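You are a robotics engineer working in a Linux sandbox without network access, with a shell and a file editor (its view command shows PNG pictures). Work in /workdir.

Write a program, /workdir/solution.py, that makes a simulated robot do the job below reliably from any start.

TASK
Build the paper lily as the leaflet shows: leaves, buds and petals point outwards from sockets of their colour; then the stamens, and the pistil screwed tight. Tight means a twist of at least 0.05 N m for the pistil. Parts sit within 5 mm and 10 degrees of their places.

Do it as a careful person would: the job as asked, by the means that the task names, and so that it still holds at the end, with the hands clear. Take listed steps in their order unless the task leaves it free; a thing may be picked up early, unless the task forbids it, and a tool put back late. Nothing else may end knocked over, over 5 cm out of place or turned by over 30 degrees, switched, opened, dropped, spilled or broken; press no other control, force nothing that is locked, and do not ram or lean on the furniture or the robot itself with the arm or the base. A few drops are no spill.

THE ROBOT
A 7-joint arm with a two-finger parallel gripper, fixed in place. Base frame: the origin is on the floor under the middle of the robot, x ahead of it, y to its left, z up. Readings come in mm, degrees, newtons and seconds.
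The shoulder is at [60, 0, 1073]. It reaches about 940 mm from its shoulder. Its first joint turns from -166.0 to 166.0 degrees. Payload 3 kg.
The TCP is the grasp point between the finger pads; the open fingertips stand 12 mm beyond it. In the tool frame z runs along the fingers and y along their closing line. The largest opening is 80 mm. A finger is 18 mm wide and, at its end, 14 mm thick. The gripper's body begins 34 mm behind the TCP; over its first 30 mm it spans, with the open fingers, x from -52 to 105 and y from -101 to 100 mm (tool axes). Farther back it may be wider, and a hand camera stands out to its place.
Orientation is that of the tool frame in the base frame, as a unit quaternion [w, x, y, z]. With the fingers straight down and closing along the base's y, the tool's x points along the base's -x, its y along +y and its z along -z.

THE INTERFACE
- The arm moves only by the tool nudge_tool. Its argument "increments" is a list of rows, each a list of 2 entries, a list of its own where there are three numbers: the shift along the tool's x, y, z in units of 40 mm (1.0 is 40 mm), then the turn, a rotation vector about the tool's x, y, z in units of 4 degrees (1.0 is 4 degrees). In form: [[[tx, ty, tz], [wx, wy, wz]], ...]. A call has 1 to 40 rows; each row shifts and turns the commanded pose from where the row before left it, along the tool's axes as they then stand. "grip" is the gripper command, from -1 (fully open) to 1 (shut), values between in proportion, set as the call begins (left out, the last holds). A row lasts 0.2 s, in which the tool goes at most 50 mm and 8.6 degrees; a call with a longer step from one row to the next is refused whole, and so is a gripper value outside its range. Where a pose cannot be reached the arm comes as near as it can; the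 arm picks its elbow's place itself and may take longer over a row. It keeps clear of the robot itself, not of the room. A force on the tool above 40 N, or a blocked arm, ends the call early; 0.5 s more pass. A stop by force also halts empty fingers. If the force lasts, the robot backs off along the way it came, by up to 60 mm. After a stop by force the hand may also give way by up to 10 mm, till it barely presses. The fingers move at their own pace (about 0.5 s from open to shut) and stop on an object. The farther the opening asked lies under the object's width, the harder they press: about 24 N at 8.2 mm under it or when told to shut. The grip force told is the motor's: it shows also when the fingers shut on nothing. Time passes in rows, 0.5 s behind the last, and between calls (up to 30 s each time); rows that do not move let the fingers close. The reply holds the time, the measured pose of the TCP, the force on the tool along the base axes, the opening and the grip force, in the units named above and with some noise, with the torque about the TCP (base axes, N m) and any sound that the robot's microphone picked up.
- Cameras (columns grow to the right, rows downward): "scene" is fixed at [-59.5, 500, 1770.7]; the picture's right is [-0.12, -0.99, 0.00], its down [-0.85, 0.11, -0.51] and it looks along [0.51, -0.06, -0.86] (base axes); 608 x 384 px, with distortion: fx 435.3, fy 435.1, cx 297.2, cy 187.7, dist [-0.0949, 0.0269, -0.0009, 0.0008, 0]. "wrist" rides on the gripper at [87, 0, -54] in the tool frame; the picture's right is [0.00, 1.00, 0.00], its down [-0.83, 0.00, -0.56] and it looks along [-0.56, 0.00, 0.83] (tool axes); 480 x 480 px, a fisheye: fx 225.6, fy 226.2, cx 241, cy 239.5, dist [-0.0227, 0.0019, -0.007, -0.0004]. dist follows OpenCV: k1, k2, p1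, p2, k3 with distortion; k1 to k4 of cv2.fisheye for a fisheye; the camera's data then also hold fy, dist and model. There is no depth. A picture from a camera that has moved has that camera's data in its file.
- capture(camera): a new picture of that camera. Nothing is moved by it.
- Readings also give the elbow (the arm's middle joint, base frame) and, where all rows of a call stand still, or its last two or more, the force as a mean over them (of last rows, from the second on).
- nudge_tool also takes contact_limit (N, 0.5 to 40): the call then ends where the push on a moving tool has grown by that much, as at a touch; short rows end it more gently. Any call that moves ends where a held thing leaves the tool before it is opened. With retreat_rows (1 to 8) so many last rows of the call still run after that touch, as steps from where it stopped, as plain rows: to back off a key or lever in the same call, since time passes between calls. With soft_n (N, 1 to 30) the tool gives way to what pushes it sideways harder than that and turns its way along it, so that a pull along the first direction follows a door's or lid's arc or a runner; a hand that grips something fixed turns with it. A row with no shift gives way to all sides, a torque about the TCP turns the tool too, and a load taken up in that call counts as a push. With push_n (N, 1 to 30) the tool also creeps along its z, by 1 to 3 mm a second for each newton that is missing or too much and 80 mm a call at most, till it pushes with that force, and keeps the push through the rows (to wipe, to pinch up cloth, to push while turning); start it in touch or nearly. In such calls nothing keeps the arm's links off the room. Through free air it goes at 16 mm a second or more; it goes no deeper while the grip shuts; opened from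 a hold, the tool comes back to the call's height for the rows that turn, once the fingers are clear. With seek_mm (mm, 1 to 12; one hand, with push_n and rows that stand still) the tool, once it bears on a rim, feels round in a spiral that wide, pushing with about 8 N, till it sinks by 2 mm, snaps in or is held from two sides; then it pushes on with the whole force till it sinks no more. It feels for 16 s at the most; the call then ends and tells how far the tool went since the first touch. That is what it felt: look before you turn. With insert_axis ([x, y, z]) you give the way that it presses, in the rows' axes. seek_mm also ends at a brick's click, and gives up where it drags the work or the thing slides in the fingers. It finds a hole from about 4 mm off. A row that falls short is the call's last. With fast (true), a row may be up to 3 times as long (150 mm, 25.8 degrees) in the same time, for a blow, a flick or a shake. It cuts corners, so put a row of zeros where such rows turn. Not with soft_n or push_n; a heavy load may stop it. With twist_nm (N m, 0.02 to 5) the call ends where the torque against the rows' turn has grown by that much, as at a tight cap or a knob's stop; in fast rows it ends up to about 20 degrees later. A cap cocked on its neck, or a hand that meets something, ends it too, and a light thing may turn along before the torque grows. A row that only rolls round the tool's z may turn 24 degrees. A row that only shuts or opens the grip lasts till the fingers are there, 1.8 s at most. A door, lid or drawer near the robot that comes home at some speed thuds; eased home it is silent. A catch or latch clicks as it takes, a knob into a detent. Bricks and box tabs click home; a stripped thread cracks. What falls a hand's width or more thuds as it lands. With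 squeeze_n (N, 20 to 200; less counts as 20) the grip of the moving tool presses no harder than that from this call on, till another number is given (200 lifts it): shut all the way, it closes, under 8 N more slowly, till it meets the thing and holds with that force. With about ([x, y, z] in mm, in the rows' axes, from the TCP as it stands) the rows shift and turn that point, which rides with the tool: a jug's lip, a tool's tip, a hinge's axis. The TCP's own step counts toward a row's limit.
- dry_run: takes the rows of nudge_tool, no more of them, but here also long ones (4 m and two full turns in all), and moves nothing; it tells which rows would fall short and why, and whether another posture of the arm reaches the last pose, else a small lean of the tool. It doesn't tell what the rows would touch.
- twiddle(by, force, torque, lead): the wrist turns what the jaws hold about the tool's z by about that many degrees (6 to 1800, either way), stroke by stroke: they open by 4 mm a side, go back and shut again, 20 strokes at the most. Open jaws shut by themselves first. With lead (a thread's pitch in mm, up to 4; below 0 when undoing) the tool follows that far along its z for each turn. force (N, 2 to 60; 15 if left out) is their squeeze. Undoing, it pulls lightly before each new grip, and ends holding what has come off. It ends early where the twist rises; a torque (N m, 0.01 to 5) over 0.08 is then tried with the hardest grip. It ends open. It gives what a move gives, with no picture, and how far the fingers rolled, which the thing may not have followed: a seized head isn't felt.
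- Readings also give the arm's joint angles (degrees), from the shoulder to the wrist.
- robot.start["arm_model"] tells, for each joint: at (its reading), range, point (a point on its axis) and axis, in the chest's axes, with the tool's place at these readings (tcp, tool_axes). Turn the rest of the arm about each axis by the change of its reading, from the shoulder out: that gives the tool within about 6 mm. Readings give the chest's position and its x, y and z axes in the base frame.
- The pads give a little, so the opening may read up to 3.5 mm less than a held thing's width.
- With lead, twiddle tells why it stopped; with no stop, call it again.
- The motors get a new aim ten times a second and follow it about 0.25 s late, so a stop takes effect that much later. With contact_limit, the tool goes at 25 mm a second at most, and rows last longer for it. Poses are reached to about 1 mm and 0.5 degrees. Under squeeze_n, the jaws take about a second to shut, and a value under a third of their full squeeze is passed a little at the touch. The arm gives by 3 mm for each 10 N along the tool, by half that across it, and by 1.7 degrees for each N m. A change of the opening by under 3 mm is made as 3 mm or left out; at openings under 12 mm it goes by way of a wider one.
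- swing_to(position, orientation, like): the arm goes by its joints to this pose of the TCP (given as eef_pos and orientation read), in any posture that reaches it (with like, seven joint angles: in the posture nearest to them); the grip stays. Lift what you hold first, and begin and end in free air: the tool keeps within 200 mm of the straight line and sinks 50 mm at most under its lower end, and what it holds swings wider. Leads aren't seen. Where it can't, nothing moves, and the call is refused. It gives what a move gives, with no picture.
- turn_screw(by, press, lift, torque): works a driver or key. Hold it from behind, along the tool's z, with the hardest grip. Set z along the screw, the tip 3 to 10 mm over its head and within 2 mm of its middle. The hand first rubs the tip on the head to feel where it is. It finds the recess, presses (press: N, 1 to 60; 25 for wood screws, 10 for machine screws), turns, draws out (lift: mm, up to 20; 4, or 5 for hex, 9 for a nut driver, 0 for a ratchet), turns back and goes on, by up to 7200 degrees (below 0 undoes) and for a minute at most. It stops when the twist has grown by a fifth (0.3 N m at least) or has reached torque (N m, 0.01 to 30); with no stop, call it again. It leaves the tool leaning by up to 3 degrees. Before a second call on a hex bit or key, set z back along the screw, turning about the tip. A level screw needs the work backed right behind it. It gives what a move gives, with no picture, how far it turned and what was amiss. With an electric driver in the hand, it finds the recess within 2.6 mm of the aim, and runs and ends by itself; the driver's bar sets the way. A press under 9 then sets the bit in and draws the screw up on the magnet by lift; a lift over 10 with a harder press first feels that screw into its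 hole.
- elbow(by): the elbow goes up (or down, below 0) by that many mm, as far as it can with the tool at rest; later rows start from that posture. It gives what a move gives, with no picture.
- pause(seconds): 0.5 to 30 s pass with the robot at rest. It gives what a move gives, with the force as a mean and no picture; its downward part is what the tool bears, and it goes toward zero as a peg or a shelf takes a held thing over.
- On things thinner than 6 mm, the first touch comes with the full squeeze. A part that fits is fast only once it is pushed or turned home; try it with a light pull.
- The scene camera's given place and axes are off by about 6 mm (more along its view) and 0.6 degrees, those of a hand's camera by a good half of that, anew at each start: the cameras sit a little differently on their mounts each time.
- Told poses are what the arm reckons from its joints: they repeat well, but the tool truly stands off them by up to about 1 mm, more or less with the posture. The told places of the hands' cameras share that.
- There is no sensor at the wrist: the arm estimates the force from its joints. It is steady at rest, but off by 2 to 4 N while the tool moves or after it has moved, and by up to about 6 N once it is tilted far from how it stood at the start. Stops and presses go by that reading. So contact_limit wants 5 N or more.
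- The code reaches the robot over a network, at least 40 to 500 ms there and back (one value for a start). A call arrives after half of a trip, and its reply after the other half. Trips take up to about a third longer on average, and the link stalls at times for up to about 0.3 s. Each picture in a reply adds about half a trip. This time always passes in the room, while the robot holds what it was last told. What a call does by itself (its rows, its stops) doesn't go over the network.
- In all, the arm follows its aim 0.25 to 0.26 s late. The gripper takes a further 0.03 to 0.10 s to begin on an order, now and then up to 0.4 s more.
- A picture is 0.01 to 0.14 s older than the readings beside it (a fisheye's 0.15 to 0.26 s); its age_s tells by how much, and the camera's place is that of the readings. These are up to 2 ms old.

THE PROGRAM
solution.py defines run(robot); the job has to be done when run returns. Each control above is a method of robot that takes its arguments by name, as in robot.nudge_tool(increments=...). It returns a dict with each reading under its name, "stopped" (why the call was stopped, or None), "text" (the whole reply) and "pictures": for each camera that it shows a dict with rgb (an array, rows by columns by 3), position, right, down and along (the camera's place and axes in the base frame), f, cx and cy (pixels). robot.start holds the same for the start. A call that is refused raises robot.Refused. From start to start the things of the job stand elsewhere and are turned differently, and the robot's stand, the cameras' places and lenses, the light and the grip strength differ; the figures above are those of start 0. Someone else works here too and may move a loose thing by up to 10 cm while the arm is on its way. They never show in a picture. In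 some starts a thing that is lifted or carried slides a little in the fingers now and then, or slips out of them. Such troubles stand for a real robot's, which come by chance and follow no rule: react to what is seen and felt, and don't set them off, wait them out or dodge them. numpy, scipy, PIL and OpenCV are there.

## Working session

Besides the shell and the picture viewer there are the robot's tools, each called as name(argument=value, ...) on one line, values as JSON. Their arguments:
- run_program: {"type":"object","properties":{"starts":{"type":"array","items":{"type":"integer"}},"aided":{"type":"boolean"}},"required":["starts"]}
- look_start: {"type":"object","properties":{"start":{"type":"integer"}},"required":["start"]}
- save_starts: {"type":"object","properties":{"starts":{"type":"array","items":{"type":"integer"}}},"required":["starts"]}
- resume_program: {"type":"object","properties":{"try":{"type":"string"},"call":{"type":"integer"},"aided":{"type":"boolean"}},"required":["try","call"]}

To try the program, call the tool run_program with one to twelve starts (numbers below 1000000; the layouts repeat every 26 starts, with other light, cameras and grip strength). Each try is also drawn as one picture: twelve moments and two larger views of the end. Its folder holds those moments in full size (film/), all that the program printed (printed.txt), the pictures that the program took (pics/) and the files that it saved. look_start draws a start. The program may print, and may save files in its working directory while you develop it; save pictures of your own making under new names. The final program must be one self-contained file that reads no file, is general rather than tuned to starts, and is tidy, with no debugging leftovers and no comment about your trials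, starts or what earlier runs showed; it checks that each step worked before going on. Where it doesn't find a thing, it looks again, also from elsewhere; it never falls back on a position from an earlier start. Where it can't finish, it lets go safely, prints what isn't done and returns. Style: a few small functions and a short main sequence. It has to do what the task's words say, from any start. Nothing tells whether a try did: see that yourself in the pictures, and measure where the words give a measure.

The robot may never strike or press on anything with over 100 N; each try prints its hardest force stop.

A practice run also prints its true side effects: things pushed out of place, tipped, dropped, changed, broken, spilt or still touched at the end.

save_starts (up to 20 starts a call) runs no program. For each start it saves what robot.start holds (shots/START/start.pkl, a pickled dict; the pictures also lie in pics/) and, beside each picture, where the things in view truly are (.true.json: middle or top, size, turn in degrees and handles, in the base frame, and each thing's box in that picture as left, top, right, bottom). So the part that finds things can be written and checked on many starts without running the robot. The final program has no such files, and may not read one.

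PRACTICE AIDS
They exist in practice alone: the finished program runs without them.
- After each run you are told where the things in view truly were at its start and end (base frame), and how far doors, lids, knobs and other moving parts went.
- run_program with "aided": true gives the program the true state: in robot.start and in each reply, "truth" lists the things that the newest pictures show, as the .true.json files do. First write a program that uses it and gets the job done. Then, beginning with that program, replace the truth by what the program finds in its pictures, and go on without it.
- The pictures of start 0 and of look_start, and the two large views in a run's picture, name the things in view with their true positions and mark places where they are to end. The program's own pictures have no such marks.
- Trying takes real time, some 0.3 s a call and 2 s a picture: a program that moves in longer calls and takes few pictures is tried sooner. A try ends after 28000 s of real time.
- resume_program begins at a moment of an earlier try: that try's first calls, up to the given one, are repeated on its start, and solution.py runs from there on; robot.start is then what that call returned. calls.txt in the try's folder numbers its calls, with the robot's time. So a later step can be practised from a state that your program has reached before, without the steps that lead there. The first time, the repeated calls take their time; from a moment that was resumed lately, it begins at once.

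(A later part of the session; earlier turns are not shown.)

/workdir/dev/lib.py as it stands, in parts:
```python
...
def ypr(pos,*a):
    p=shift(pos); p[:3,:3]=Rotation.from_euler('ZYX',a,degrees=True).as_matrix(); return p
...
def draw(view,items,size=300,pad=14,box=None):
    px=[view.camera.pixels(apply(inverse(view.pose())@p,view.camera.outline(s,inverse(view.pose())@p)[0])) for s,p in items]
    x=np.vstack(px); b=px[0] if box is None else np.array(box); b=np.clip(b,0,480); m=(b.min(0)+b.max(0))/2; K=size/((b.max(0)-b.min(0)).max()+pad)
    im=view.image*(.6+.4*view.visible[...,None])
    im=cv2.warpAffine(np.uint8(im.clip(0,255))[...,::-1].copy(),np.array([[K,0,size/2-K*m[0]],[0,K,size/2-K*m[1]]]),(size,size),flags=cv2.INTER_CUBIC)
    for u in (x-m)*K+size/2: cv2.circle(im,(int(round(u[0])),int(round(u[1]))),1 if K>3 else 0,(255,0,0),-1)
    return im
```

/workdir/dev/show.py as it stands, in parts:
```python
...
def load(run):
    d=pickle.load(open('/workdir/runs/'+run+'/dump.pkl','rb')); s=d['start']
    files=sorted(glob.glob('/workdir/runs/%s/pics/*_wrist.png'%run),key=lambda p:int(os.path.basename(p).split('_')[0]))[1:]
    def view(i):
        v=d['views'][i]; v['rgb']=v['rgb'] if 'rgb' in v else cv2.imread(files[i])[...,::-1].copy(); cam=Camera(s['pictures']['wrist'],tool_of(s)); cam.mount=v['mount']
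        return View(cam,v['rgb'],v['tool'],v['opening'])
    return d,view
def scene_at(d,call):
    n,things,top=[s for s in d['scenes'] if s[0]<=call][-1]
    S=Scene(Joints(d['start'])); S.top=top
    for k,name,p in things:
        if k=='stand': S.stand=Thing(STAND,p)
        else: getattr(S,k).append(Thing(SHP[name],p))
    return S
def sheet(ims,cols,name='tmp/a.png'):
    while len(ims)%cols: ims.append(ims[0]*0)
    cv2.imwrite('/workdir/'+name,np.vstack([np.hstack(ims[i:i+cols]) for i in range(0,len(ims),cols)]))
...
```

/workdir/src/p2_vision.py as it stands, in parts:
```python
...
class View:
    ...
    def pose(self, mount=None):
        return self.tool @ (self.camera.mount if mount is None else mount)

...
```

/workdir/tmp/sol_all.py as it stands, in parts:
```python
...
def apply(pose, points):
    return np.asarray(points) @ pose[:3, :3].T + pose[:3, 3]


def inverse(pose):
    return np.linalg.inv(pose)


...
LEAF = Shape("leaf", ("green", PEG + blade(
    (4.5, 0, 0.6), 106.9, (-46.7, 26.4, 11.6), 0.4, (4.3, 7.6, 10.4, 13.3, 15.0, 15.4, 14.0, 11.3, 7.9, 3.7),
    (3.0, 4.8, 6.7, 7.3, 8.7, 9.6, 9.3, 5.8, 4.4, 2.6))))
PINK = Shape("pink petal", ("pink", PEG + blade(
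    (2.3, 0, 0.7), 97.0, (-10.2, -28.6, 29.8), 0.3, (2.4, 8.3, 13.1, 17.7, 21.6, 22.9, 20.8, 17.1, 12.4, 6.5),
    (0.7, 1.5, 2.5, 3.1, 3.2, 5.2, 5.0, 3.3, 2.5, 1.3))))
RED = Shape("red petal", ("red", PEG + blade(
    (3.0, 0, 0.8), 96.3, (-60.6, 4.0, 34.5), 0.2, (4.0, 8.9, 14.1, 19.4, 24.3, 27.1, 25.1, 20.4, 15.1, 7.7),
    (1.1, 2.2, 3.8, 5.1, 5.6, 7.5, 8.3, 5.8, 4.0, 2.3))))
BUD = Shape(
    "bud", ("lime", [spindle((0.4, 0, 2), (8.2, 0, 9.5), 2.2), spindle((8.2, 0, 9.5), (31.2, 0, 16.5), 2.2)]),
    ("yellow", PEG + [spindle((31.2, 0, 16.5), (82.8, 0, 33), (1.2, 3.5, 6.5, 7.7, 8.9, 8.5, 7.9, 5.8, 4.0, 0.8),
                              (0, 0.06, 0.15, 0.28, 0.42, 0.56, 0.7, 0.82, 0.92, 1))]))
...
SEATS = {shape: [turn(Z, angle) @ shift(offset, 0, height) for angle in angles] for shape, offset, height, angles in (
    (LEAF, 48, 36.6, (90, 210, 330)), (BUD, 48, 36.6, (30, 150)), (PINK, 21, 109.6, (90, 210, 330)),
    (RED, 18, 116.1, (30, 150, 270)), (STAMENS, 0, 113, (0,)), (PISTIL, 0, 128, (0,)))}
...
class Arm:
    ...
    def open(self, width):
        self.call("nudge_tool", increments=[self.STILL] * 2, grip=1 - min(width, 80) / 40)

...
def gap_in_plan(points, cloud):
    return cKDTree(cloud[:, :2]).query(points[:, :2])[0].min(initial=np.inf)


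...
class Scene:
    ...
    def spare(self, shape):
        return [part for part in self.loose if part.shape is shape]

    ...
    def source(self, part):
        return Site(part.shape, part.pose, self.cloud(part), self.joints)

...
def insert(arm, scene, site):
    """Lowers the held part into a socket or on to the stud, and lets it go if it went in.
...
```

```bash
cd /workdir && S=480 P=40 C=2 ./py dev/show.py 048_start18 v43 v44 f54; sed -n 95,209p src/p1_shapes.py
```

```text
PINK = Shape("pink petal", ("pink", PEG + blade(
    (2.3, 0, 0.7), 97.0, (-10.2, -28.6, 29.8), 0.3, (2.4, 8.3, 13.1, 17.7, 21.6, 22.9, 20.8, 17.1, 12.4, 6.5),
    (0.7, 1.5, 2.5, 3.1, 3.2, 5.2, 5.0, 3.3, 2.5, 1.3))))
RED = Shape("red petal", ("red", PEG + blade(
    (3.0, 0, 0.8), 96.3, (-60.6, 4.0, 34.5), 0.2, (4.0, 8.9, 14.1, 19.4, 24.3, 27.1, 25.1, 20.4, 15.1, 7.7),
    (1.1, 2.2, 3.8, 5.1, 5.6, 7.5, 8.3, 5.8, 4.0, 2.3))))
BUD = Shape(
    "bud", ("lime", [spindle((0.4, 0, 2), (8.2, 0, 9.5), 2.2), spindle((8.2, 0, 9.5), (31.2, 0, 16.5), 2.2)]),
    ("yellow", PEG + [spindle((31.2, 0, 16.5), (82.8, 0, 33), (1.2, 3.5, 6.5, 7.7, 8.9, 8.5, 7.9, 5.8, 4.0, 0.8),
                              (0, 0.06, 0.15, 0.28, 0.42, 0.56, 0.7, 0.82, 0.92, 1))]))
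STAMENS = Shape("stamen ring", ("lime", [drum(7, 0, 12.7)]), ("orange", [
    apply(turn(Z, angle), spindle((21, -5.9, 49.7), (21, 5.9, 49.7), 2.1, sides=6)) for angle in range(0, 360, 60)]))
PISTIL = Shape("pistil", ("lime", [
    spindle(0 * Z, 18.9 * Z, (5.1, 5.1, 3), (0, 0.73, 1)), drum(3, 18.9, 50.2),
    spindle(50.2 * Z, 68.1 * Z, (3, 7.9, 7.9, 5.5), (0, 0.28, 0.88, 1))]))

# Where the parts end, in the frame of the stand, in the leaflet's order.
SEATS = {shape: [turn(Z, angle) @ shift(offset, 0, height) for angle in angles] for shape, offset, height, angles in (
    (LEAF, 48, 36.6, (90, 210, 330)), (BUD, 48, 36.6, (30, 150)), (PINK, 21, 109.6, (90, 210, 330)),
    (RED, 18, 116.1, (30, 150, 270)), (STAMENS, 0, 113, (0,)), (PISTIL, 0, 128, (0,)))}

# The pitch with which a part lies on the table, the right way up.
RESTING = {LEAF: 17, PINK: 20, RED: 24}
# The attitudes in which the other parts stay put.
STEADY = {BUD: [turn(X, 80), turn(X, -80), turn(Y, 27)], STAMENS: [np.eye(4)], PISTIL: [np.eye(4)]}
# How far above its seat a part meets the stud; pegs meet their socket's rim 11 mm above it.
LEADS = {STAMENS: 25, PISTIL: 10}


def sockets(shape, depth):
    return [apply(seat, pillar(11.3, -3.1 - depth, -3.1)) for seat in SEATS[shape]]


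def holes(*shapes):
    return [apply(seat, pillar(6.8, -3.2, -3.1)) for shape in shapes for seat in SEATS[shape]]


STAND = Shape(
    "stand", ("stone", [drum(68, 0, 22, 48)]), ("green", sockets(LEAF, 11.5)), ("yellow", sockets(BUD, 11.5)),
    ("dark", holes(LEAF, BUD)), ("green", [drum(5.6, 22, 88), drum(28, 88, 94, 32), drum(7.5, 94, 113)]),
    ("pink", sockets(PINK, 12.5)), ("dark", holes(PINK)), ("crimson", sockets(RED, 19)), ("dark", holes(RED)),
    ("stone", [drum(2.7, 113, 138)]))
BOARD = Shape("board", ("wood", [box((-115, -105, 9.9), (115, 105, 10))]))  # its sides are too dark to fit
BOARD.skin = np.mgrid[-115.5:115.5:59j, -105.5:105.5:54j, 10:11].reshape(3, -1).T
HOLDER = Shape("holder", ("wood", [pillar(11.3, -14.1, -3.1)]), ("dark", [pillar(6.8, -3.2, -3.1)]))
LEAFLET = Shape("leaflet", ("stone", [prism([(-96, 0), (96, 0), (0, 268)], -210, 210)]))
EASEL = Shape("easel", ("stone", [LEAFLET.corners * (1.08, 1.04, 1.02)]), grain=7)  # the room kept round the leaflet


# How far a pose may be off, in mm and degrees, for a part that lies about and for one that was put into a socket.
LYING, SOCKETED = (3, 8), (0.8, 0.8, 0.3, 2, 2, 2)
FLAT = (4, 4, 0.1, 0.01, 0.01, 2)  # and for a thing that stands flat


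@dataclass(eq=False)
class Thing:
    shape: Shape
    pose: np.ndarray
    doubt: tuple = LYING
    barred: list = field(default_factory=list)  # the grips that have failed on it

    @property
    def middle(self):
        return apply(self.pose, self.shape.middle)

    @property
    def skin(self):
        return apply(self.pose, self.shape.skin)

    @property
    def plugged(self):
        """Whether it stands with its peg in a socket."""
        return self.shape not in LEADS and tilt(self.pose) < 10

    @property
    def grips(self):
        return [grip for grip in grips(self.shape) if grip not in self.barred]


def both_fingers(opening, *pieces):
    return [(piece + opening / 2 * Y) * (1, side, 1) for piece in pieces for side in (1, -1)]


PAD = np.array([(-9.3, -5.2), (9.3, -5.2), (9.3, 8.26), (5.4, 12.16), (-5.4, 12.16), (-9.3, 8.26)])


def pads(opening):
    """The black pads as the camera sees them, in the tool frame."""
    pad = np.vstack([prism(PAD, 0.84, 9), prism(PAD * 0.946 + (0, 0.19), 0, 0)])
    return Shape("pads", ("dark", both_fingers(opening, pad)))


def knuckles(opening):
    links = [((8, -5.2), (14.5, -5.2), (14, -18), (26, -18)), ((14, -18), (27, -18), (11, -24), (11, -35), (27, -35))]
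    return both_fingers(opening, *(np.array([(x, y, z) for x in (-10, 10) for y, z in link]) for link in links))


def screen(opening):
    """The parts of the hand that block the camera's view."""
    body = [prism([(21, -35.7), (28, -100)], y, y + 20) for y in range(-100, 100, 20)]
    return both_fingers(opening, prism(PAD, 0, 14)) + knuckles(opening) + body


def fingers(opening):
    return both_fingers(opening, box((-9, 0, -6), (9, 14, 12.2))) + knuckles(opening)


FINGERTIPS = Shape("fingertips", ("dark", fingers(0)[:2]))
LENS = (87, 0, -54)
# The rest of the hand: body, connector, camera, the camera's bracket, the flange's plug and buttons, and wrist.
PALM = [np.vstack([box((-x, -y, z), (x, y, -60)) for x, y, z in (
            (21, 60, -34.7), (13, 92, -34.7), (15, 98, -39.5), (20, 102, -48), (28, 102, -100))]),
        box((-52, -17, -82), (-25, 17, -45)), prism([(100, -53), (116, -72), (93, -87), (77, -68)], -15, 15),
        prism([(25, -92), (80, -67), (88, -82), (25, -110)], -6, 6),
        box((-32, -103, -148), (32, 103, -100)), drum(52, -270, -100, 8)]
```

View /workdir/tmp/a.png

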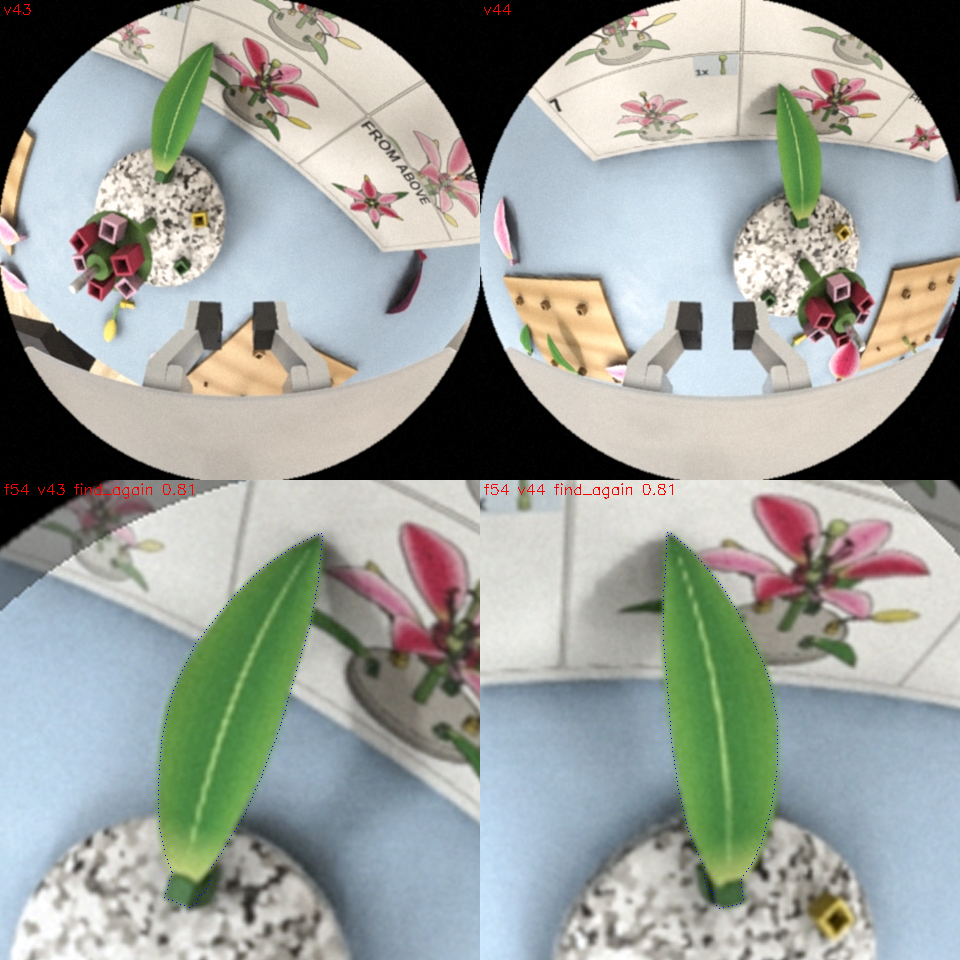

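```bash
cd /workdir && W=150 ./sm 048_start20 640 1770 | grep -v "cl9 op" | head -120
```

```text
c640 let_go off 0.1 0.3 5.4 -0.3 -0.1 -0.1
c642 pink m6 cpu134 321MB
c648 @pink 635 346 849 -35 3.7 0 r689 low 94
c648 pink m7 cpu135 321MB
c655 @pink 453 639 764 50 4.4 -0.5 r792 low 10
c655 carry 4.7 r0l0i stand(620 380 848 84 0 0) gap 6.8
c670 held-plan 0.3 0 -0.1 0 -1.4 0.1
c670 insert stand(620 380 848 84 0 0) gap 6.8
c694 let_go off 0 -0.2 6.6 0.2 0.1 0.1
c696 pink m7 cpu136 321MB
c702 @pink 620 380 849 84 4.3 -0.7 r705 low 95
c702 red m8 cpu137 321MB
c728 TROUBLE the red is not where it was
c743 red m8 cpu141 321MB
c804 @red 788 216 754 -67 19 0.3 r765 low 0
c804 carry 1.5 r-0l0o stand(634 366 855 24 0 0) gap 0.9
c820 held-plan 0.2 0 0.3 0.1 -0.1 -0.2
c820 insert stand(634 366 855 24 0 0) gap 0.7
c823 TROUBLE the stand is not where it was
c824 lay table1(183 489 753 37 24 0)
c834 let_go off 0.2 0 0.2 -0.2 -0.2 0.3
c848 red m8 cpu155 376MB
c902 @red 176 498 752 21 19 -44 r550 low 0
c902 carry 14 r26l0o holde(361 527 764 -129 0 0) gap 1.4
c919 held-plan -0.6 -0.2 -0.3 -0.6 1.0 0.2
c919 insert holde(361 527 764 -129 0 0) gap 3.7
c932 let_go off -0.6 -0.4 3.7 0.2 0 0.1
c934 red m8 cpu172 376MB
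c942 swing_over 
c944 swing_to {} op 15 g0 F 0.8 -2.3 -0.4 
c989 @red 361 526 764 -129 3.1 0.3 r565 low 10
c989 carry 0.6 r0l0i stand(634 366 855 24 0 0) gap 0.9
c1004 held-plan -0.9 -0.1 0 -0.2 -1.2 0.3
c1004 insert stand(634 366 855 24 0 0) gap 0.4
c1030 let_go off 0.6 0.4 1.4 -0.2 -0.3 0.1
c1032 red m8 cpu184 376MB
c1084 @red 634 366 855 24 3.1 -0.1 r723 low 101
c1084 red m9 cpu193 376MB
c1141 @red 959 -85 752 -160 19 -44 r870 low 0
c1141 carry none
c1141 stroke -> op0 x0 about x82 120 none
c1141 stroke -> op16 x0 about x82 120 r1l-35o at 16 -19 44 st700 exp 807 -109 752 -40 19 -44
c1149 @pistil 735 49 747 101 -0.4 -0.3 r677 low 7.8
c1163 held-plan 0 -0.7 -0.1 0.4 0 0.2
c1163 stroke -> op14 x0 about x82 120 r1l-35o at 16 -18 44 st700 exp 807 -109 752 -40 19 -44
c1164 TROUBLE the pistil slipped out of the fingers
c1177 red m9 cpu209 376MB
c1219 swing_over 
c1221 swing_to {} op 0.5 g0 F -0.1 0.2 -1.0 
c1232 @red 959 -85 752 -160 18 -44 r870 low 0
c1232 carry none
c1232 stroke -> op0 x0 about x82 90 none
c1232 stroke -> op16 x0 about x82 90 r1l-35o at 14 -36 41 st691 exp 834 -71 752 -70 18 -44
c1257 TROUBLE the pistil is not where it was
c1272 red m9 cpu227 380MB
c1323 @red 959 -86 752 -161 17 -46 r870 low 0
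c1323 carry none
c1323 stroke -> op0 x0 about x75 20 none
c1323 stroke -> op16 x0 about x75 20 r1l-35o at 15 -25 37 st698 exp 935 -69 752 -141 17 -46
c1330 @pistil 847 -40 744 -98 0 -85 r825 low -0.6
c1330 stroke -> op0 x0 about x0 -90 r-0l-15o at -20 2.6 36 st700 exp 847 -40 744 171 0 -85
c1340 red m9 cpu242 400MB
c1395 @red 958 -85 752 -161 18 -46 r870 low -0.2
c1395 carry none
c1395 stroke -> op0 x0 about x82 35 none
c1395 stroke -> op16 x0 about x82 35 r1l-35o at 16 -20 43 st700 exp 914 -56 752 -126 18 -46
c1408 @pistil 888 -123 748 58 0 -92 r802 low -2.4
c1408 stroke -> op0 x0 about x0 90 r-7l-13o at -22 2.7 21 st705 exp 867 -41 748 148 0 -92
c1418 red m9 cpu258 400MB
c1471 @red 958 -85 752 -161 18 -46 r870 low 0
c1471 carry none
c1471 stroke -> op0 x0 about x79 20 none
c1471 stroke -> op16 x0 about x79 20 r1l-35o at 16 -25 37 st697 exp 935 -67 752 -141 18 -46
c1499 TROUBLE the pistil is not where it was
c1514 red m9 cpu276 400MB
c1575 @red 959 -86 752 -161 17 -45 r871 low 0
c1575 carry none
c1575 stroke -> op0 x0 about x75 35 none
c1575 stroke -> op16 x0 about x75 35 r1l-35o at 15 -25 37 st698 exp 915 -62 752 -126 17 -45
c1585 @pistil 832 -52 744 -81 0 -86 r811 low -0.1
c1585 stroke -> op0 x1 about x0 -120 r-0l-15o at -25 3.1 45 st697 exp 832 -52 744 159 0 -86
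c1598 red m9 cpu289 400MB
c1651 @red 959 -85 752 -161 17 -45 r870 low 0
c1651 carry none
c1651 stroke -> op0 x0 about x75 60 none
c1651 stroke -> op16 x0 about x75 60 r1l-35o at 15 -25 37 st698 exp 878 -63 752 -101 17 -45
c1664 @pistil 855 -152 747 45 0 -91 r778 low -2.3
c1666 swing_over 
c1669 swing_to {} op 30 g0 F 0 -1.8 1.6 
c1677 TROUBLE the fingers missed the pistil
c1692 red m9 cpu305 400MB
c1744 @red 959 -85 752 -160 19 -44 r870 low 0
c1744 carry none
c1744 stroke -> op0 x0 about x89 90 none
c1744 stroke -> op16 x0 about x89 90 r1l-35o at 19 -19 45 st698 exp 830 -57 752 -70 19 -44
c1751 @pistil 855 -152 748 45 0 -93 r778 low -3.1
c1762 TROUBLE the fingers missed the pistil
```

```bash
cd /workdir && cat > tmp/t.py <<'EOF'
import sys; sys.path.insert(0,'dev')
from show import *
for f in sorted(glob.glob('runs/04[4-8]_*/dump.pkl')):
    run=f.split('/')[1]
    d=pickle.load(open(f,'rb'))
    n,things,top=d['scenes'][-1]
    st=[p for k,name,p in things if k=='stand'][0]
    lf=[(name,p) for k,name,p in things if name in('easel','leaflet')][0]
    out=[]
    for shape in (LEAF,BUD,PINK,RED):
        P=np.vstack([apply(inverse(lf[1])@st@seat,shape.skin) for seat in SEATS[shape]])
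        gap=np.maximum(abs(P[:,0])-96*(1-P[:,2]/268),abs(P[:,1])-210)
        out.append(round(gap.min()))
    print(run,int(run.split('start')[1])%26,lf[0],out)
EOF
./py tmp/t.py
```

```text
044_start105 1 easel [127, 206, 195, 246]
044_start107 3 easel [116, 136, 178, 182]
044_start108 4 easel [87, 198, 144, 129]
044_start109 5 easel [82, 78, 139, 125]
044_start110 6 easel [72, 137, 139, 179]
044_start112 8 easel [80, 165, 148, 205]
045_start113 9 easel [45, 152, 100, 77]
045_start114 10 easel [18, 92, 86, 133]
045_start115 11 easel [59, 63, 118, 110]
045_start116 12 easel [109, 218, 165, 147]
045_start130 0 easel [76, 171, 144, 207]
045_start131 1 easel [127, 205, 194, 245]
046_start131 1 easel [126, 203, 193, 244]
046_start132 2 easel [28, 39, 89, 86]
046_start133 3 easel [113, 134, 175, 180]
046_start134 4 easel [84, 196, 141, 128]
046_start135 5 easel [78, 75, 136, 123]
046_start136 6 easel [72, 136, 139, 179]
047_start13 13 easel [148, 239, 216, 277]
047_start134 4 easel [82, 194, 140, 126]
047_start14 14 easel [93, 173, 161, 213]
047_start142 12 easel [109, 218, 165, 147]
047_start15 15 easel [-33, 69, 20, 44]
047_start16 16 easel [171, 197, 234, 242]
048_start15 15 easel [75, 57, 130, 105]
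048_start17 17 easel [114, 205, 162, 121]
048_start18 18 easel [-17, 56, 50, 97]
048_start19 19 easel [12, 40, 75, 85]
048_start20 20 easel [113, 110, 170, 157]
048_start21 21 easel [96, 60, 146, 109]
```

```bash
cd /workdir && W=150 ./sm 048_start20 0 640 | grep -v "cl9 op" | grep -v "held-plan\|let_go" | head -70; cat runs/048_start20/printed.txt | tail -5; grep -n -i "thud\|sound" runs/048_start20/log.txt | head
```

```text
c1 swing_over 
c3 swing_to {} op 79 g0 F 0.6 -0.1 1.0 
c64 @pink 547 204 754 119 20 0 r524 low 0
c64 leaf m0 cpu100 321MB
c70 @leaf 346 338 754 -20 16 0.2 r462 low 0
c70 carry 1.6 r0l18i stand(623 407 775 84 0 0) gap 2.5
c84 insert stand(623 407 775 84 0 0) gap 2.1
c114 leaf m0 cpu102 321MB
c121 @leaf 623 407 776 84 2.7 0 r727 low 22
c121 leaf m1 cpu102 321MB
c128 @leaf 306 516 754 37 12 0.2 r615 low 0
c128 carry 1.6 r0l18i stand(657 331 775 -35 0 0) gap 2.8
c143 insert stand(657 331 775 -35 0 0) gap 1.8
c174 leaf m1 cpu104 321MB
c180 @leaf 657 331 776 -35 2.5 0.2 r704 low 22
c180 leaf m2 cpu104 321MB
c187 @leaf 271 605 754 -124 16 0.3 r595 low -0.3
c187 carry 2.7 r0l18i stand(573 339 775 -155 0 0) gap 2.8
c189 swing_over 
c191 swing_to {} op 21 g0 F 1.9 -2.3 -1.1 
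c203 insert stand(573 339 775 -155 0 0) gap 1.6
c234 leaf m2 cpu106 321MB
c240 @leaf 574 339 776 -155 3.2 0.6 r569 low 22
c240 bud m3 cpu106 321MB
c247 @bud 611 181 745 34 0.6 77 r622 low -0.6
c247 carry 16 r-70l0i stand(634 366 855 24 0 0) gap 0.2
c262 insert stand(634 366 855 24 0 0) gap 5.1
c263 SOUND ['heard: thud, thud']
c276 bud m3 cpu110 321MB
c282 @bud 635 367 855 23 2.9 0.2 r721 low 101
c282 carry 6.0 r0l36i stand(613 311 775 -95 0 0) gap 1.4
c296 insert stand(613 311 775 -95 0 0) gap 1.1
c359 bud m3 cpu112 321MB
c366 @bud 613 310 776 -95 2.2 1.0 r612 low 22
c366 bud m4 cpu113 321MB
c373 @bud 766 -37 754 -158 5.5 88 r664 low 0.8
c373 carry 22 r-90l30i stand(603 370 855 144 0 0) gap 0
c387 lay table2(233 483 745 137 0 80)
c396 bud m4 cpu116 321MB
c402 @bud 233 483 744 138 -0.5 80 r544 low -0.4
c402 carry 19 r-80l45i stand(603 370 855 144 0 0) gap 0
c412 TROUBLE stopped in row 2: the held thing left the tool; the commanded pose is now the measured one
c413 TROUBLE the bud slipped out of the fingers
c426 bud m4 cpu120 321MB
c434 @bud 236 478 744 138 -0.3 79 r540 low -0.9
c434 carry 20 r-80l30i stand(616 341 855 -95 0 0) gap 0
c446 insert stand(616 341 855 -95 0 0) gap 0
c459 bud m4 cpu123 321MB
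c465 @bud 616 340 855 -95 2.7 0.2 r629 low 101
c465 carry 6.4 r0l36i stand(661 379 775 24 0 0) gap 1.4
c480 insert stand(661 379 775 24 0 0) gap 1.1
c511 bud m4 cpu125 321MB
c518 @bud 662 378 776 24 2.5 0.2 r750 low 22
c518 pink m5 cpu125 321MB
c525 @pink 510 591 764 50 4.6 -0.6 r786 low 10
c525 carry 4.7 r0l6i stand(598 350 848 -155 0 0) gap 6.3
c541 insert stand(598 350 848 -155 0 0) gap 5.8
c554 pink m5 cpu127 321MB
c560 @pink 598 350 849 -155 4.2 0.2 r600 low 94
c560 pink m6 cpu128 321MB
c567 @pink 547 204 754 119 20 0.1 r524 low 0
c567 carry 18 r-26l0i holde(417 479 762 50 0 0) gap 0.4
c584 insert holde(417 479 762 50 0 0) gap 0
c585 swing_over 
c587 swing_to {} op 9.9 g20 F 1.2 -1.8 1.2 
c603 pink m6 cpu133 321MB
c609 @pink 418 479 764 50 2.8 0 r640 low 10
c609 carry 3.5 r0l18i stand(635 347 848 -35 0 0) gap 5.6
c627 insert stand(635 347 848 -35 0 0) gap 5.4
Stopped: the fingers missed the pistil. Not done: 2 x red petal, 1 x stamen ring, 1 x pistil.
mounted 9 calls 3696 cpu 650 MB 523 troubles 28
110:c263        SOUND ['heard: thud, thud']
```

```bash
cd /workdir && W=170 ./lg 048_start20 240 266; ./py dev/show.py 048_start20 v54 v55 v56 v57 v58 v59
```

```text
c240 f58 follow flower v 53 54 q 0.66 (0.66 0.66) d 0.6 0.4 -0.0 -0.0 -0.0 0.0
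c240 f59 follow board v 53 54 q 0.99 (0.99 0.98) d -1.0 0.4 -0.0 -0.0 -0.0 0.1
c240 f60 find_again leaf v 53 54 q 0.90 (0.90 0.90) d 0.2 -0.2 0.2 0.7 -3.1 0.1
c240 inspect -> leaf 574.2 339.4 776.3 -155.7 3.2 0.6 r569 low 22.3
c240 advance === bud m3 cpu106 321MB
c247 f61 follow board v 55 56 q 0.78 (0.78 0.79) d -0.5 0.4 -0.0 -0.0 -0.0 0.2
c247 f62 find_again bud v 55 56 q 0.83 (0.83 0.80) d -0.7 -1.5 1.7 -3.3 0.4 0.3
c247 inspect -> bud 611.4 181.6 745.4 34.9 0.6 77.0 r622 low -0.6
c247 carry 16.0 r-70l0i stand(634.8 366.9 855.4 24.1 -0.0 0.0) gap 0.2
c253 f63 pick bud v 57 q 0.64 d 0.2 -0.5 0.4 2.4 1.6 0.4
c253 f64 pick bud v 55 56 57 q 0.72 d 0.1 -0.3 0.1 2.5 0.8 0.4
c258 sq20 op 16.7 g20 F -0.5 -0.8 -0.6 
c262 f65 fit_held bud v 58 q 0.63 (0.63 0.63) d 0.1 0.0 0.0 -1.5 0.3 0.4
c262 take_hold -> held-plan -0.2 0.4 -0.3 -3.8 0.2 0.4
c262 insert stand(634.8 366.9 855.4 24.1 -0.0 0.0) gap 5.1
c263 SOUND ['heard: thud, thud']
c265 f66 fit_held bud v 59 q 0.86 (0.86 0.87) d -0.1 0.0 0.4 -0.3 -0.2 0.0
c265 f67 locate_seat flower v 59 q 0.70 (0.70 0.71) d -0.1 -0.4 0.0 -0.0 0.0 -0.2
```

```bash
cd /workdir && S=420 C=3 ./py dev/show.py 048_start20 v55 v56 v57 v58 v59 v60; sed -n 255,266p runs/048_start20/calls.txt | cut -c1-250
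```

```text
255 393.7 s nudge_tool
256 394.9 s nudge_tool
257 396.5 s nudge_tool
258 397.7 s nudge_tool
259 399.3 s nudge_tool
260 400.3 s nudge_tool
261 401.1 s nudge_tool
262 401.2 s capture
263 405.9 s nudge_tool
264 406.8 s nudge_tool
265 406.9 s capture
266 409.0 s nudge_tool
```

View /workdir/tmp/a.png

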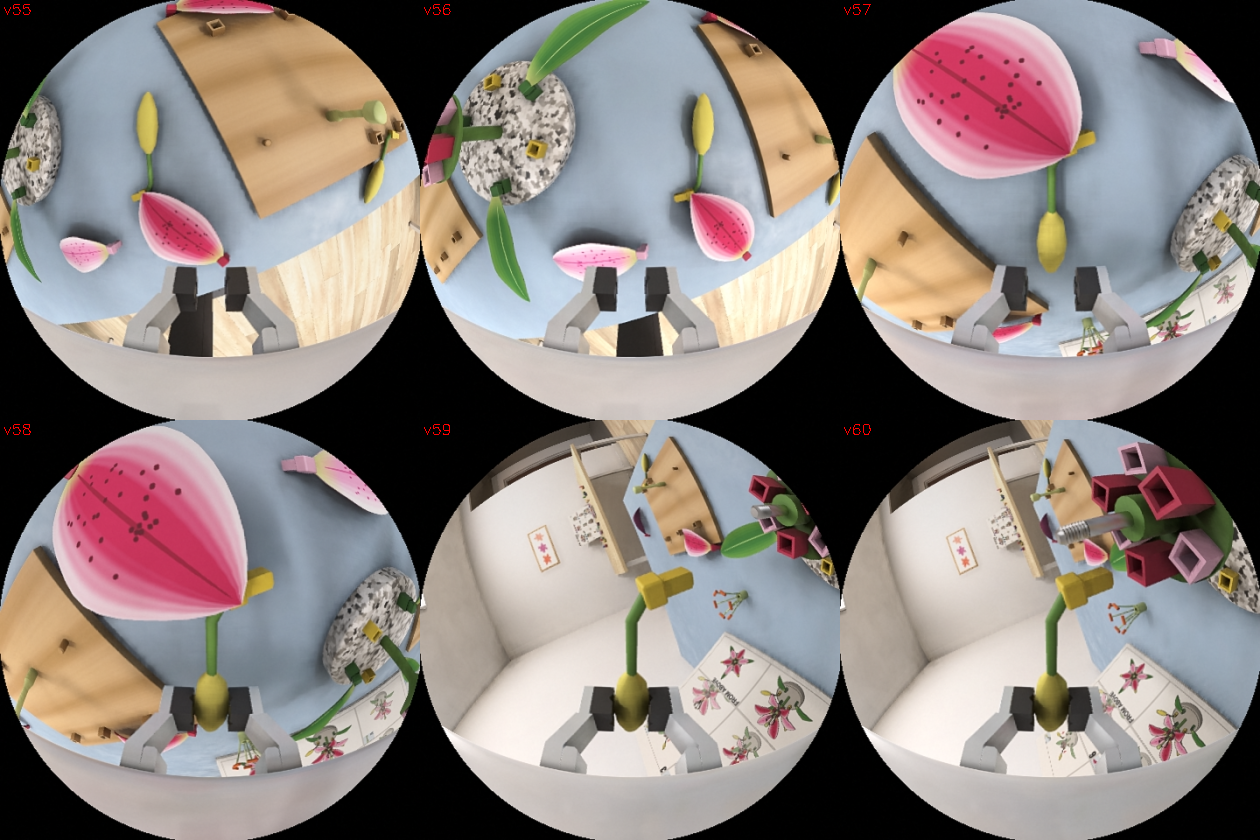

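```bash
cd /workdir && cat src/p4_plan.py
```

```text
# ---------------------------------------------------------------- grips

@dataclass(eq=False)
class Grip:
    """The tool's pose in a part's frame, the width between the pads, and how poor a choice it is."""
    tool: np.ndarray
    width: float
    cost: float
    room: float = 13  # how much wider the fingers open to get round the part

    @property
    def opening(self):
        return self.width + self.room


def collar_grips(shape):
    """Pinches of the collar with a corner of the pads, which leave the blade untouched.

    The shallow ones stay above the rim of a socket; the rolled ones are for a part that lies on its side.
    """
    sheet = shape.skin[(shape.skin[:, 0] > 2) & (abs(shape.skin[:, :2]).max(1) > 4.4)]
    rolled = [(26, 9.2, 8), (30, 9.4, 6), (35, 9.8, 6), (40, 10.2, 6),
              (60, 6.3, 10), (75, 9.2, 10), (90, 9.2, 10), (110, 9.2, 10)]
    kinds = [(0, None, 13), (0, 9.2, 13)] + [(side * roll, *rest) for side in (1, -1) for roll, *rest in rolled]
    for (roll, depth, room), lean, side in product(kinds, range(-48, 49, 6), (0, 180)):
        depth = depth or 10.3 + max(lean / 20, -lean / 10)
        axes = turn(X, roll) @ turn(Y, lean) @ turn(Z, side) @ turn(X, 180)
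        pinched = np.vstack(PEG if abs(roll) > 50 else PEG[1:]) @ axes[:3, :3]
        middle, width = (pinched.max(0) + pinched.min(0)) / 2, np.ptp(pinched[:, 1])
        outward = 1 if side == 0 else -1
        x, y, z = (sheet @ axes[:3, :3] - middle * Y).T
        blade = np.min(outward * x[(abs(y) > width / 2 - 0.5) & (z + depth < 13.4)], initial=99)
        offset = max(np.clip(lean / 3, 0, 6), 10.4 - blade)
        tool = axes @ shift(-outward * offset, middle[1], -depth)
        blinding = max(0, 25 - np.linalg.norm(shape.skin - apply(tool, LENS), axis=1).min())
        if offset < 8.6 and depth < 12.3 and blinding < 10:
            cost = (min(abs(roll) / 5, 3 + abs(roll) / 10) + 2 * max(0, depth - 9.2) + max(0, offset - 7)
                    + abs(lean) / 40 + blinding / 4)
            yield Grip(tool, width, cost, room)


def peg_grips():
    """Pinches of the peg alone, for a part that lies upside down."""
    for lean, side in product(range(-60, 61, 10), (0, 180)):
        axes = turn(Y, lean) @ turn(Z, side)
        depth = 13 - (PEG[1] @ axes[:3, 2]).min()
        yield Grip(axes @ shift((-9 * Z @ axes[:3, 0]), 0, -depth), 5.9, 12 + abs(lean) / 20)


def round_grips(shape):
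    """Pinches across the anthers or the pistil's head; with a corner of the pads for a part that lies on its side."""
    height, depth, width = (49.7, 8, 46) if shape is STAMENS else (60.6, 6, 15.8)
    kinds = [(30, 0, depth, 0)] + ([(0, 0, depth, 4)] if shape is STAMENS else [(30, side, 8.5, 3) for side in (5, -5)])
    for (first, offset, depth, cost), yaw, lean in product(kinds, range(0, 360, 60), range(-90, 91, 10)):
        axes = turn(Z, first + yaw) @ turn(Y, lean) @ turn(X, 180)
        yield Grip(shift(0, 0, height) @ axes @ shift(offset, 0, -depth), width, cost + abs(lean) / 10)


def foot_grips(width):
    """Pinches across the foot of the stamen ring or the pistil, for one that has fallen where its top is hemmed in."""
    for yaw, lean, side in product(range(0, 360, 20), range(80, 181, 20), (0, 180)):
        axes = turn(Z, yaw) @ turn(Y, lean) @ turn(Z, side) @ turn(X, 180)
        yield Grip(shift(0, 0, 3.5) @ axes @ shift(0, 0, -8), width, 20, 8)


@lru_cache
def grips(shape):
    down = turn(X, 180)
    if shape is BUD:
        head = shift(52.5, 0, 23.3) @ turn(Y, -17.7)
        found = [Grip(head @ turn(X, spin) @ turn(Y, lean) @ turn(Z, side) @ down @ shift(0, 0, -7 - abs(lean) / 12),
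                      17, 3 + abs(lean) / 15 + 3 * (side == 0) + 10 * np.cos(np.radians(spin)) ** 2, 7)
                 for spin, lean, side in product(range(0, 360, 10), range(-45, 46, 15), (0, 180))]
        found += [replace(grip, cost=grip.cost + 3 * (grip.tool[0, 0] > 0))  # the head would be too near the lens
                  for grip in collar_grips(shape) if abs(grip.tool[1, 1]) > 0.99]
    elif shape in (STAMENS, PISTIL):
        found = [*round_grips(shape), *foot_grips(14 if shape is STAMENS else 10.2)]
    else:
        found = [*collar_grips(shape), *peg_grips()]
    return sorted(found, key=lambda grip: grip.cost)


# ---------------------------------------------------------------- room for the hand

RELEASE = 5  # how much wider than a part the fingers open to let it go
HOVER = 30  # how far back along the fingers the hand pauses before a grip and after it
REGRIP = 4  # the cost of putting a part down on the way


@lru_cache
def hand(opening):
    """The hand's blocks as (corners, bounding planes, distance to keep)."""
    blocks = [(corners, 1.0) for corners in fingers(opening)] + [(corners, 2.5) for corners in PALM]
    return [(corners, np.unique(ConvexHull(corners).equations.round(5), axis=0), keep) for corners, keep in blocks]


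def slack(tool, opening, cloud, enough=15.0):
    """How much more room than it needs the hand has to the table and to a cloud of points."""
    blocks = hand(round(opening, 1))
    least = min([enough] + [(corners @ tool[2, :3]).min() + tool[2, 3] - TABLE - keep for corners, _, keep in blocks])
    if least < -1.5:
        return least
    x, y, z = local = tool[:3, :3].T @ (cloud - tool[:3, 3]).T
    for corners, planes, keep in blocks:
        low, high = corners.min(0) - least - keep, corners.max(0) + least + keep
        near = local[:, (z > low[2]) & (z < high[2]) & (x > low[0]) & (x < high[0]) & (y > low[1]) & (y < high[1])]
        if near.size:
            least = min(least, (planes[:, :3] @ near + planes[:, 3:]).max(0).min() - keep)
    return least


def grounded(shape, pose):
    """A pose raised or lowered till the shape rests on the table."""
    return shift(0, 0, TABLE - apply(pose, shape.corners)[:, 2].min()) @ pose


def thinned(cloud, grain):
    return cloud[np.unique(np.floor(cloud / grain) @ (1, 1e3, 1e6), return_index=True)[1]]


def gap_in_plan(points, cloud):
    return cKDTree(cloud[:, :2]).query(points[:, :2])[0].min(initial=np.inf)


def forearm_clear(joints, angles, cloud, mast=160):
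    """Whether the forearm, and its plate that stands out beside the wrist, keep off the table and a cloud of points."""
    _, (points,), (axes,) = joints.forward(angles[None])
    spine = np.linspace(points[3], [points[5], points[5] + 85 * axes[5]], 8).reshape(-1, 3)
    high = cloud[cloud[:, 2] > spine[:, 2].min() - 75]
    return (spine[:, 2].min() > TABLE + 80 and np.linalg.norm(spine[:, :2] - MAST, axis=1).min() > mast
            and np.linalg.norm(high[:, None] - spine, axis=2).min(initial=99) > 75)


def remembered(method):
    """Makes a site work out each answer for a grip only once."""
    def ask(site, grip):
        if (method, grip) not in site.answers:
            site.answers[method, grip] = method(site, grip)
        return site.answers[method, grip]
    return ask


class Site:
    """A pose of a part, and what it costs to take it from there or to put it there with each grip."""

    def __init__(self, shape, pose, cloud, joints, socket=None, cost=0, fall=None):
        self.shape, self.pose, self.joints, self.cost = shape, pose, joints, cost
        self.socket = socket  # the stand or the holder that takes the part here, if any
        self.seat = socket and inverse(socket.pose) @ pose
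        self.fall = fall  # the site to which a part falls that is let go here, if any
        distance = np.linalg.norm(cloud - apply(pose, grips(shape)[0].tool[:3, 3]), axis=1)
        self.far = thinned(cloud[distance < 500], 12)
        self.others = np.vstack([cloud[distance < 50], thinned(cloud[(distance >= 50) & (distance < 300)], 4)])
        self.skin = apply(pose, shape.skin)
        self.all = np.vstack([self.others, self.skin])
        self.answers = {}

    @cached_property
    def covered(self):
        """Whether the part lies on the table under something that it would brush on its way up."""
        low, high = np.percentile(self.skin[:, 2], (0, 100))
        return low < TABLE + 15 and gap_in_plan(self.others[self.others[:, 2] > max(high, TABLE + 24)], self.skin) < 2

    def strain(self, grip):
        return max(0, abs(stretch(self.pose @ grip.tool) - 495) - 195) / 10

    @remembered
    def effort(self, grip):
        """How awkward it is for the arm to come from above and hold the hand there."""
        tool = self.pose @ grip.tool
        if any(slack(shift(0, 0, height) @ tool @ shift(0, 0, -back), grip.width, self.others, 0) < -1
               for height, back in product(range(25, 200, 25), (0, HOVER))):
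            return np.inf
        angles = self.joints.solve(tool, margin=8)
        if angles is None or abs(angles[2]) > 50 or not forearm_clear(self.joints, angles, self.far):
            return np.inf
        leeway = np.minimum(angles - self.joints.low, self.joints.high - angles)[4:].min()
        return abs(angles[2]) / 25 + max(0, 25 - leeway) / 15 + max(0, abs(angles[4]) - 60) / 60

    @remembered
    def take(self, grip):
        tool = self.pose @ grip.tool
        if tool[2, 2] > -0.5 or self.strain(grip) > 2.5 or self.covered:
            return np.inf
        room = slack(tool, grip.opening, self.all, 3)
        if room < -0.7 or slack(tool, grip.width, self.others, 0) < -0.7 or any(
                slack(tool @ shift(0, 0, -back), grip.opening, self.all, 0) < 0 for back in (12, HOVER)):
            return np.inf
        return (3 - room) / 2 + self.strain(grip) + 2 * (1 + tool[2, 2])

    @remembered
    def gap(self, grip):
        """How far above its place the part has to be let go, for the hand to fit."""
        most = 1.5 if self.shape in (STAMENS, PISTIL) else 7 if self.socket else 20
        lowest = -0.8 if self.socket else 0

        def fits(height, back=0):
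            tool = shift(0, 0, height) @ self.pose @ grip.tool @ shift(0, 0, -back)
            return slack(tool, grip.width + RELEASE, self.others, lowest) >= lowest
        if not (fits(most) and fits(most, 15) and fits(most, HOVER) and fits(most + 12) and fits(most + 35)):
            return np.inf
        low, high = -0.5, most
        while high - low > 0.3:
            low, high = (low, (low + high) / 2) if fits((low + high) / 2) else ((low + high) / 2, high)
        return max(high, 0)

    def put(self, grip):
        tool, squareness = self.pose @ grip.tool, abs(grip.tool[1, 1])
        if tool[2, 2] > 0.35 or self.strain(grip) > 2:
            return np.inf
        if self.socket and (grip.tool[2, 2] > 0.35 or self.shape in RESTING and squareness < 0.7):  # the peg is covered
            return np.inf
        gap = self.gap(grip)
        if self.socket:
            return self.cost + gap / 4 + 1.5 * max(0, gap - 5) + self.strain(grip)
        topples = self.shape in RESTING and squareness < 0.98 and tilt(self.pose) < 25
        return self.cost + gap / 4 + 6 * topples + self.strain(grip)


@dataclass
class Move:
    cost: float = np.inf
    grip: Grip = None
    target: Site = None


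def best_move(source, targets, choice, limit=np.inf):
    """The best way to bring a part from one site to any of some others, with a choice of grips."""
    best = Move(limit)
    for grip in choice:
        if grip.cost < best.cost and grip.cost + source.take(grip) < best.cost:
            for target in targets:
                cost = grip.cost + source.take(grip)
                cost += target.put(grip) if cost + target.cost < best.cost else np.inf
                cost += source.effort(grip) if cost < best.cost else np.inf
                cost += target.effort(grip) if cost < best.cost else np.inf
                if cost < best.cost:
                    best = Move(cost, grip, target)
    return best


def first_move(source, seats, stops, choice):
    """The first move of the best way to a seat: straight there, or by a stop where the grip is changed."""
    best, every = best_move(source, seats, choice), grips(source.shape)
    least = min([20] + [grip.cost + seat.put(grip) for grip in every if grip.cost < 6 for seat in seats])
    for stop in stops if best.cost > REGRIP + least + 2 else ():
        first = best_move(source, [stop], choice, best.cost - REGRIP - least - 2)
        if first.grip:
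            first.cost += REGRIP + best_move(stop.fall or stop, seats, every, 30).cost
            best = min(best, first, key=lambda move: move.cost)
    return best
```

```bash
cd /workdir && cat > tmp/t.py <<'EOF'
import sys; sys.path.insert(0,'dev')
from show import *
d,view=load('048_start20')
S=scene_at(d,247)
for p in S.loose: print(p.shape.name,np.round(p.pose[:3,3]),np.round(ypr(p.pose)),np.round(p.middle))
bud=min(S.spare(BUD),key=lambda p:np.linalg.norm(p.middle-(649,196,747)))
red=min(S.spare(RED),key=lambda p:np.linalg.norm(p.middle-(593,137,747)))
print(gap_in_plan(bud.skin,red.skin), S.source(bud).covered)
ims=[draw(view(i),[(BUD,bud.pose),(RED,red.pose)],400,pad=20) for i in (55,56,57)]
sheet(ims,3)
EOF
./py tmp/t.py
```

```text
Traceback (most recent call last):
  File "/workdir/tmp/t.py", line 5, in <module>
    for p in S.loose: print(p.shape.name,np.round(p.pose[:3,3]),np.round(ypr(p.pose)),np.round(p.middle))
                                                                         ~~~^^^^^^^^
  File "/workdir/dev/lib.py", line 9, in ypr
    p=shift(pos); p[:3,:3]=Rotation.from_euler('ZYX',a,degrees=True).as_matrix(); return p
  File "/workdir/tmp/sol_all.py", line 33, in shift
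    pose[:3, 3] = np.hstack(offset)
    ~~~~^^^^^^^
ValueError: could not broadcast input array from shape (4,4) into shape (3,)
```

```bash
cd /workdir && sed -i 's/ypr(p.pose)/eul(p.pose)/' tmp/t.py && ./py tmp/t.py; cat py
```

```text
red petal [577.  97. 753.] [577.  97. 754.  68.  19.   1.] [594. 139. 761.]
red petal [789. 217. 754.] [789. 217. 754. -67.  19.   2.] [807. 175. 761.]
red petal [961. -85. 751.] [ 961.  -85.  751. -160.   18.  -44.] [ 925. -114.  753.]
pink petal [547. 204. 754.] [548. 204. 754. 120.  20.  -0.] [525. 243. 754.]
pink petal [511. 593. 765.] [512. 593. 765.  51.   4.   1.] [539. 626. 777.]
pink petal [453. 641. 764.] [453. 641. 764.  51.   5.   1.] [480. 674. 776.]
bud [768. -36. 753.] [ 768.  -36.  753. -158.    2.   94.] [725. -35. 751.]
bud [611. 182. 745.] [611. 182. 745.  35.   1.  77.] [653. 190. 749.]
pistil [738.  50. 748.] [738.  50. 748. 100.  -0.  -1.] [737.  50. 786.]
stamen ring [824. 300. 739.] [824. 300. 739. -39.   0.  -0.] [824. 300. 769.]
0.07874118045770385 False
#!/bin/bash
cd /workdir; PYTHONPATH=$PYTHONPATH:/workdir/dev OMP_NUM_THREADS=1 OPENBLAS_NUM_THREADS=1 exec python3 "$@"
```

View /workdir/tmp/a.png

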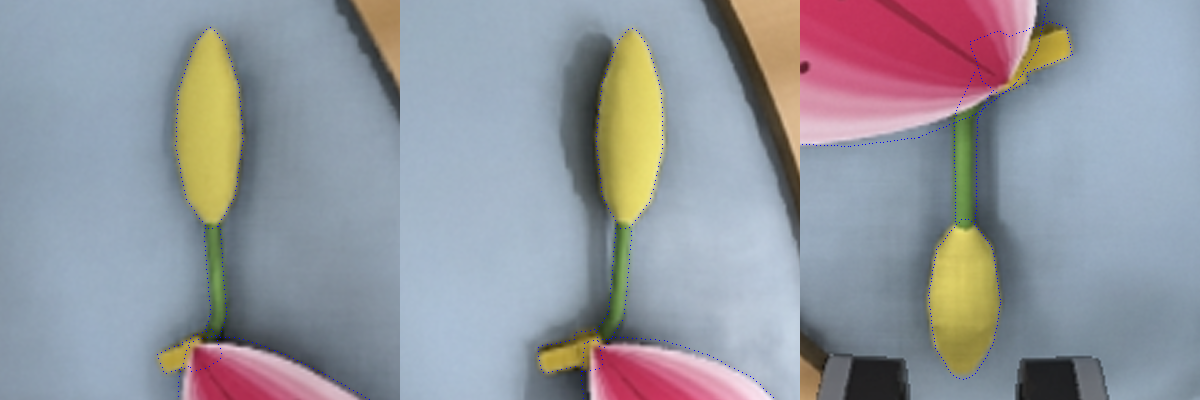

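```bash
cd /workdir && W=170 ./lg 048_start20 1655 1680; W=170 ./lg 048_start20 1745 1765;  W=170 ./lg 048_start20 1840 1853; W=170 ./lg 048_start20 3680 3696
```

```text
c1658 f275 follow board v 399 400 q 0.98 (0.65 0.98) d -0.9 0.3 -2.0 -0.0 -0.1 0.0
c1658 f276 find_again pistil v 399 400 q 0.09 (0.09 0.09) d 1.0 0.9 -0.1 0.6 0.6 1.6
c1658 f277 search pistil v 399 400 q 0.64 d 41.2 -44.8 0.3 14.4 -103.8 -79.4
c1664 f278 follow board v 401 402 q 0.97 (0.97 0.98) d -0.1 0.4 -0.0 -0.0 -0.0 0.0
c1664 f279 find_again pistil v 399 400 401 402 q 0.08 (0.08 0.10) d 0.5 0.8 0.2 1.0 -0.2 2.1
c1664 f280 search pistil v 399 400 401 402 q 0.63 d 41.4 -44.2 -0.1 -7.5 -98.1 -62.1
c1664 inspect -> pistil 855.2 -152.8 747.5 45.0 0.0 -91.9 r778 low -2.3
c1666 swing_over 
c1669 swing_to {} op 30.1 g0 F 0.0 -1.8 1.6 
c1673 f281 pick pistil v 403 q 0.32 d 1.5 -0.0 -0.3 -0.3 -0.2 2.8
c1673 f282 pick pistil v 399 400 401 402 403 q 0.57 d 0.0 -0.1 -0.5 6.3 -4.5 0.0
c1676 sq25 op 9.4 g23 F -0.1 -1.0 2.5 
c1677 TROUBLE the fingers missed the pistil
c1677 free_hand 
c1751 f287 follow board v 424 425 q 0.75 (0.75 0.96) d -0.6 0.0 -0.1 -0.0 -0.0 0.2
c1751 f288 find_again pistil v 424 425 q 0.68 (0.68 0.66) d 0.2 0.8 1.5 -1.4 -2.8 0.5
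c1751 f289 search pistil v 424 425 q 0.67 d 42.4 -42.1 4.2 -5.9 -101.1 -62.2
c1751 inspect -> pistil 855.4 -152.2 748.5 45.2 0.0 -93.5 r778 low -3.1
c1756 f290 pick pistil v 426 q 0.49 d 0.1 -1.1 1.5 -1.4 -0.3 -0.3
c1756 f291 pick pistil v 424 425 426 q 0.57 d 0.3 -0.1 -0.4 0.4 1.2 0.3
c1761 sq25 op 9.4 g23 F -0.2 -0.8 0.5 
c1762 TROUBLE the fingers missed the pistil
c1762 free_hand 
c1842 f295 follow board v 447 448 q 0.97 (0.73 0.97) d -1.1 0.3 -1.8 -0.0 -0.0 -0.0
c1842 f296 find_again pistil v 447 448 q 0.67 (0.67 0.67) d 0.0 0.6 1.0 -3.8 1.0 -0.1
c1842 f297 search pistil v 447 448 q 0.68 d 42.8 -41.9 4.2 37.7 -104.8 -93.7
c1842 inspect -> pistil 855.7 -151.8 749.1 45.7 0.0 -94.2 r778 low -3.3
c1847 f298 pick pistil v 449 q 0.49 d 0.0 -0.5 1.4 -0.8 0.7 -0.2
c1847 f299 pick pistil v 447 448 449 q 0.56 d 0.2 -0.0 0.3 1.5 -1.5 0.4
c1851 sq25 op 9.4 g23 F 0.4 -0.2 0.0 
c1852 TROUBLE the fingers missed the pistil
c1852 free_hand 
c3684 f513 follow board v 935 936 q 0.52 (0.52 0.53) d 0.6 -4.0 -0.0 0.0 -0.0 -1.5
c3684 f514 find_again pistil v 933 934 935 936 q 0.60 (0.60 0.61) d -0.8 0.6 1.4 -2.8 -0.8 -1.0
c3684 f515 search pistil v 933 934 935 936 q 0.61 d -0.2 -59.8 4.1 -93.0 -15.6 -15.0
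c3684 inspect -> pistil 830.7 -164.7 749.0 -0.2 0.0 -93.9 r781 low -3.2
c3689 f516 pick pistil v 937 q 0.42 d 0.7 -1.5 0.2 -0.8 -0.6 2.4
c3689 f517 pick pistil v 933 934 935 936 937 q 0.53 d -0.2 -0.1 0.1 0.0 -5.7 0.3
c3694 sq25 op 9.4 g23 F 0.4 -0.4 2.3 
c3695 TROUBLE the fingers missed the pistil
c3695 free_hand 
```

```bash
cd /workdir && S=330 P=16 C=4 ./py dev/show.py 048_start20 f291 v426 f517.3 f517.4 v937 v935
```

```text
(no output)
```

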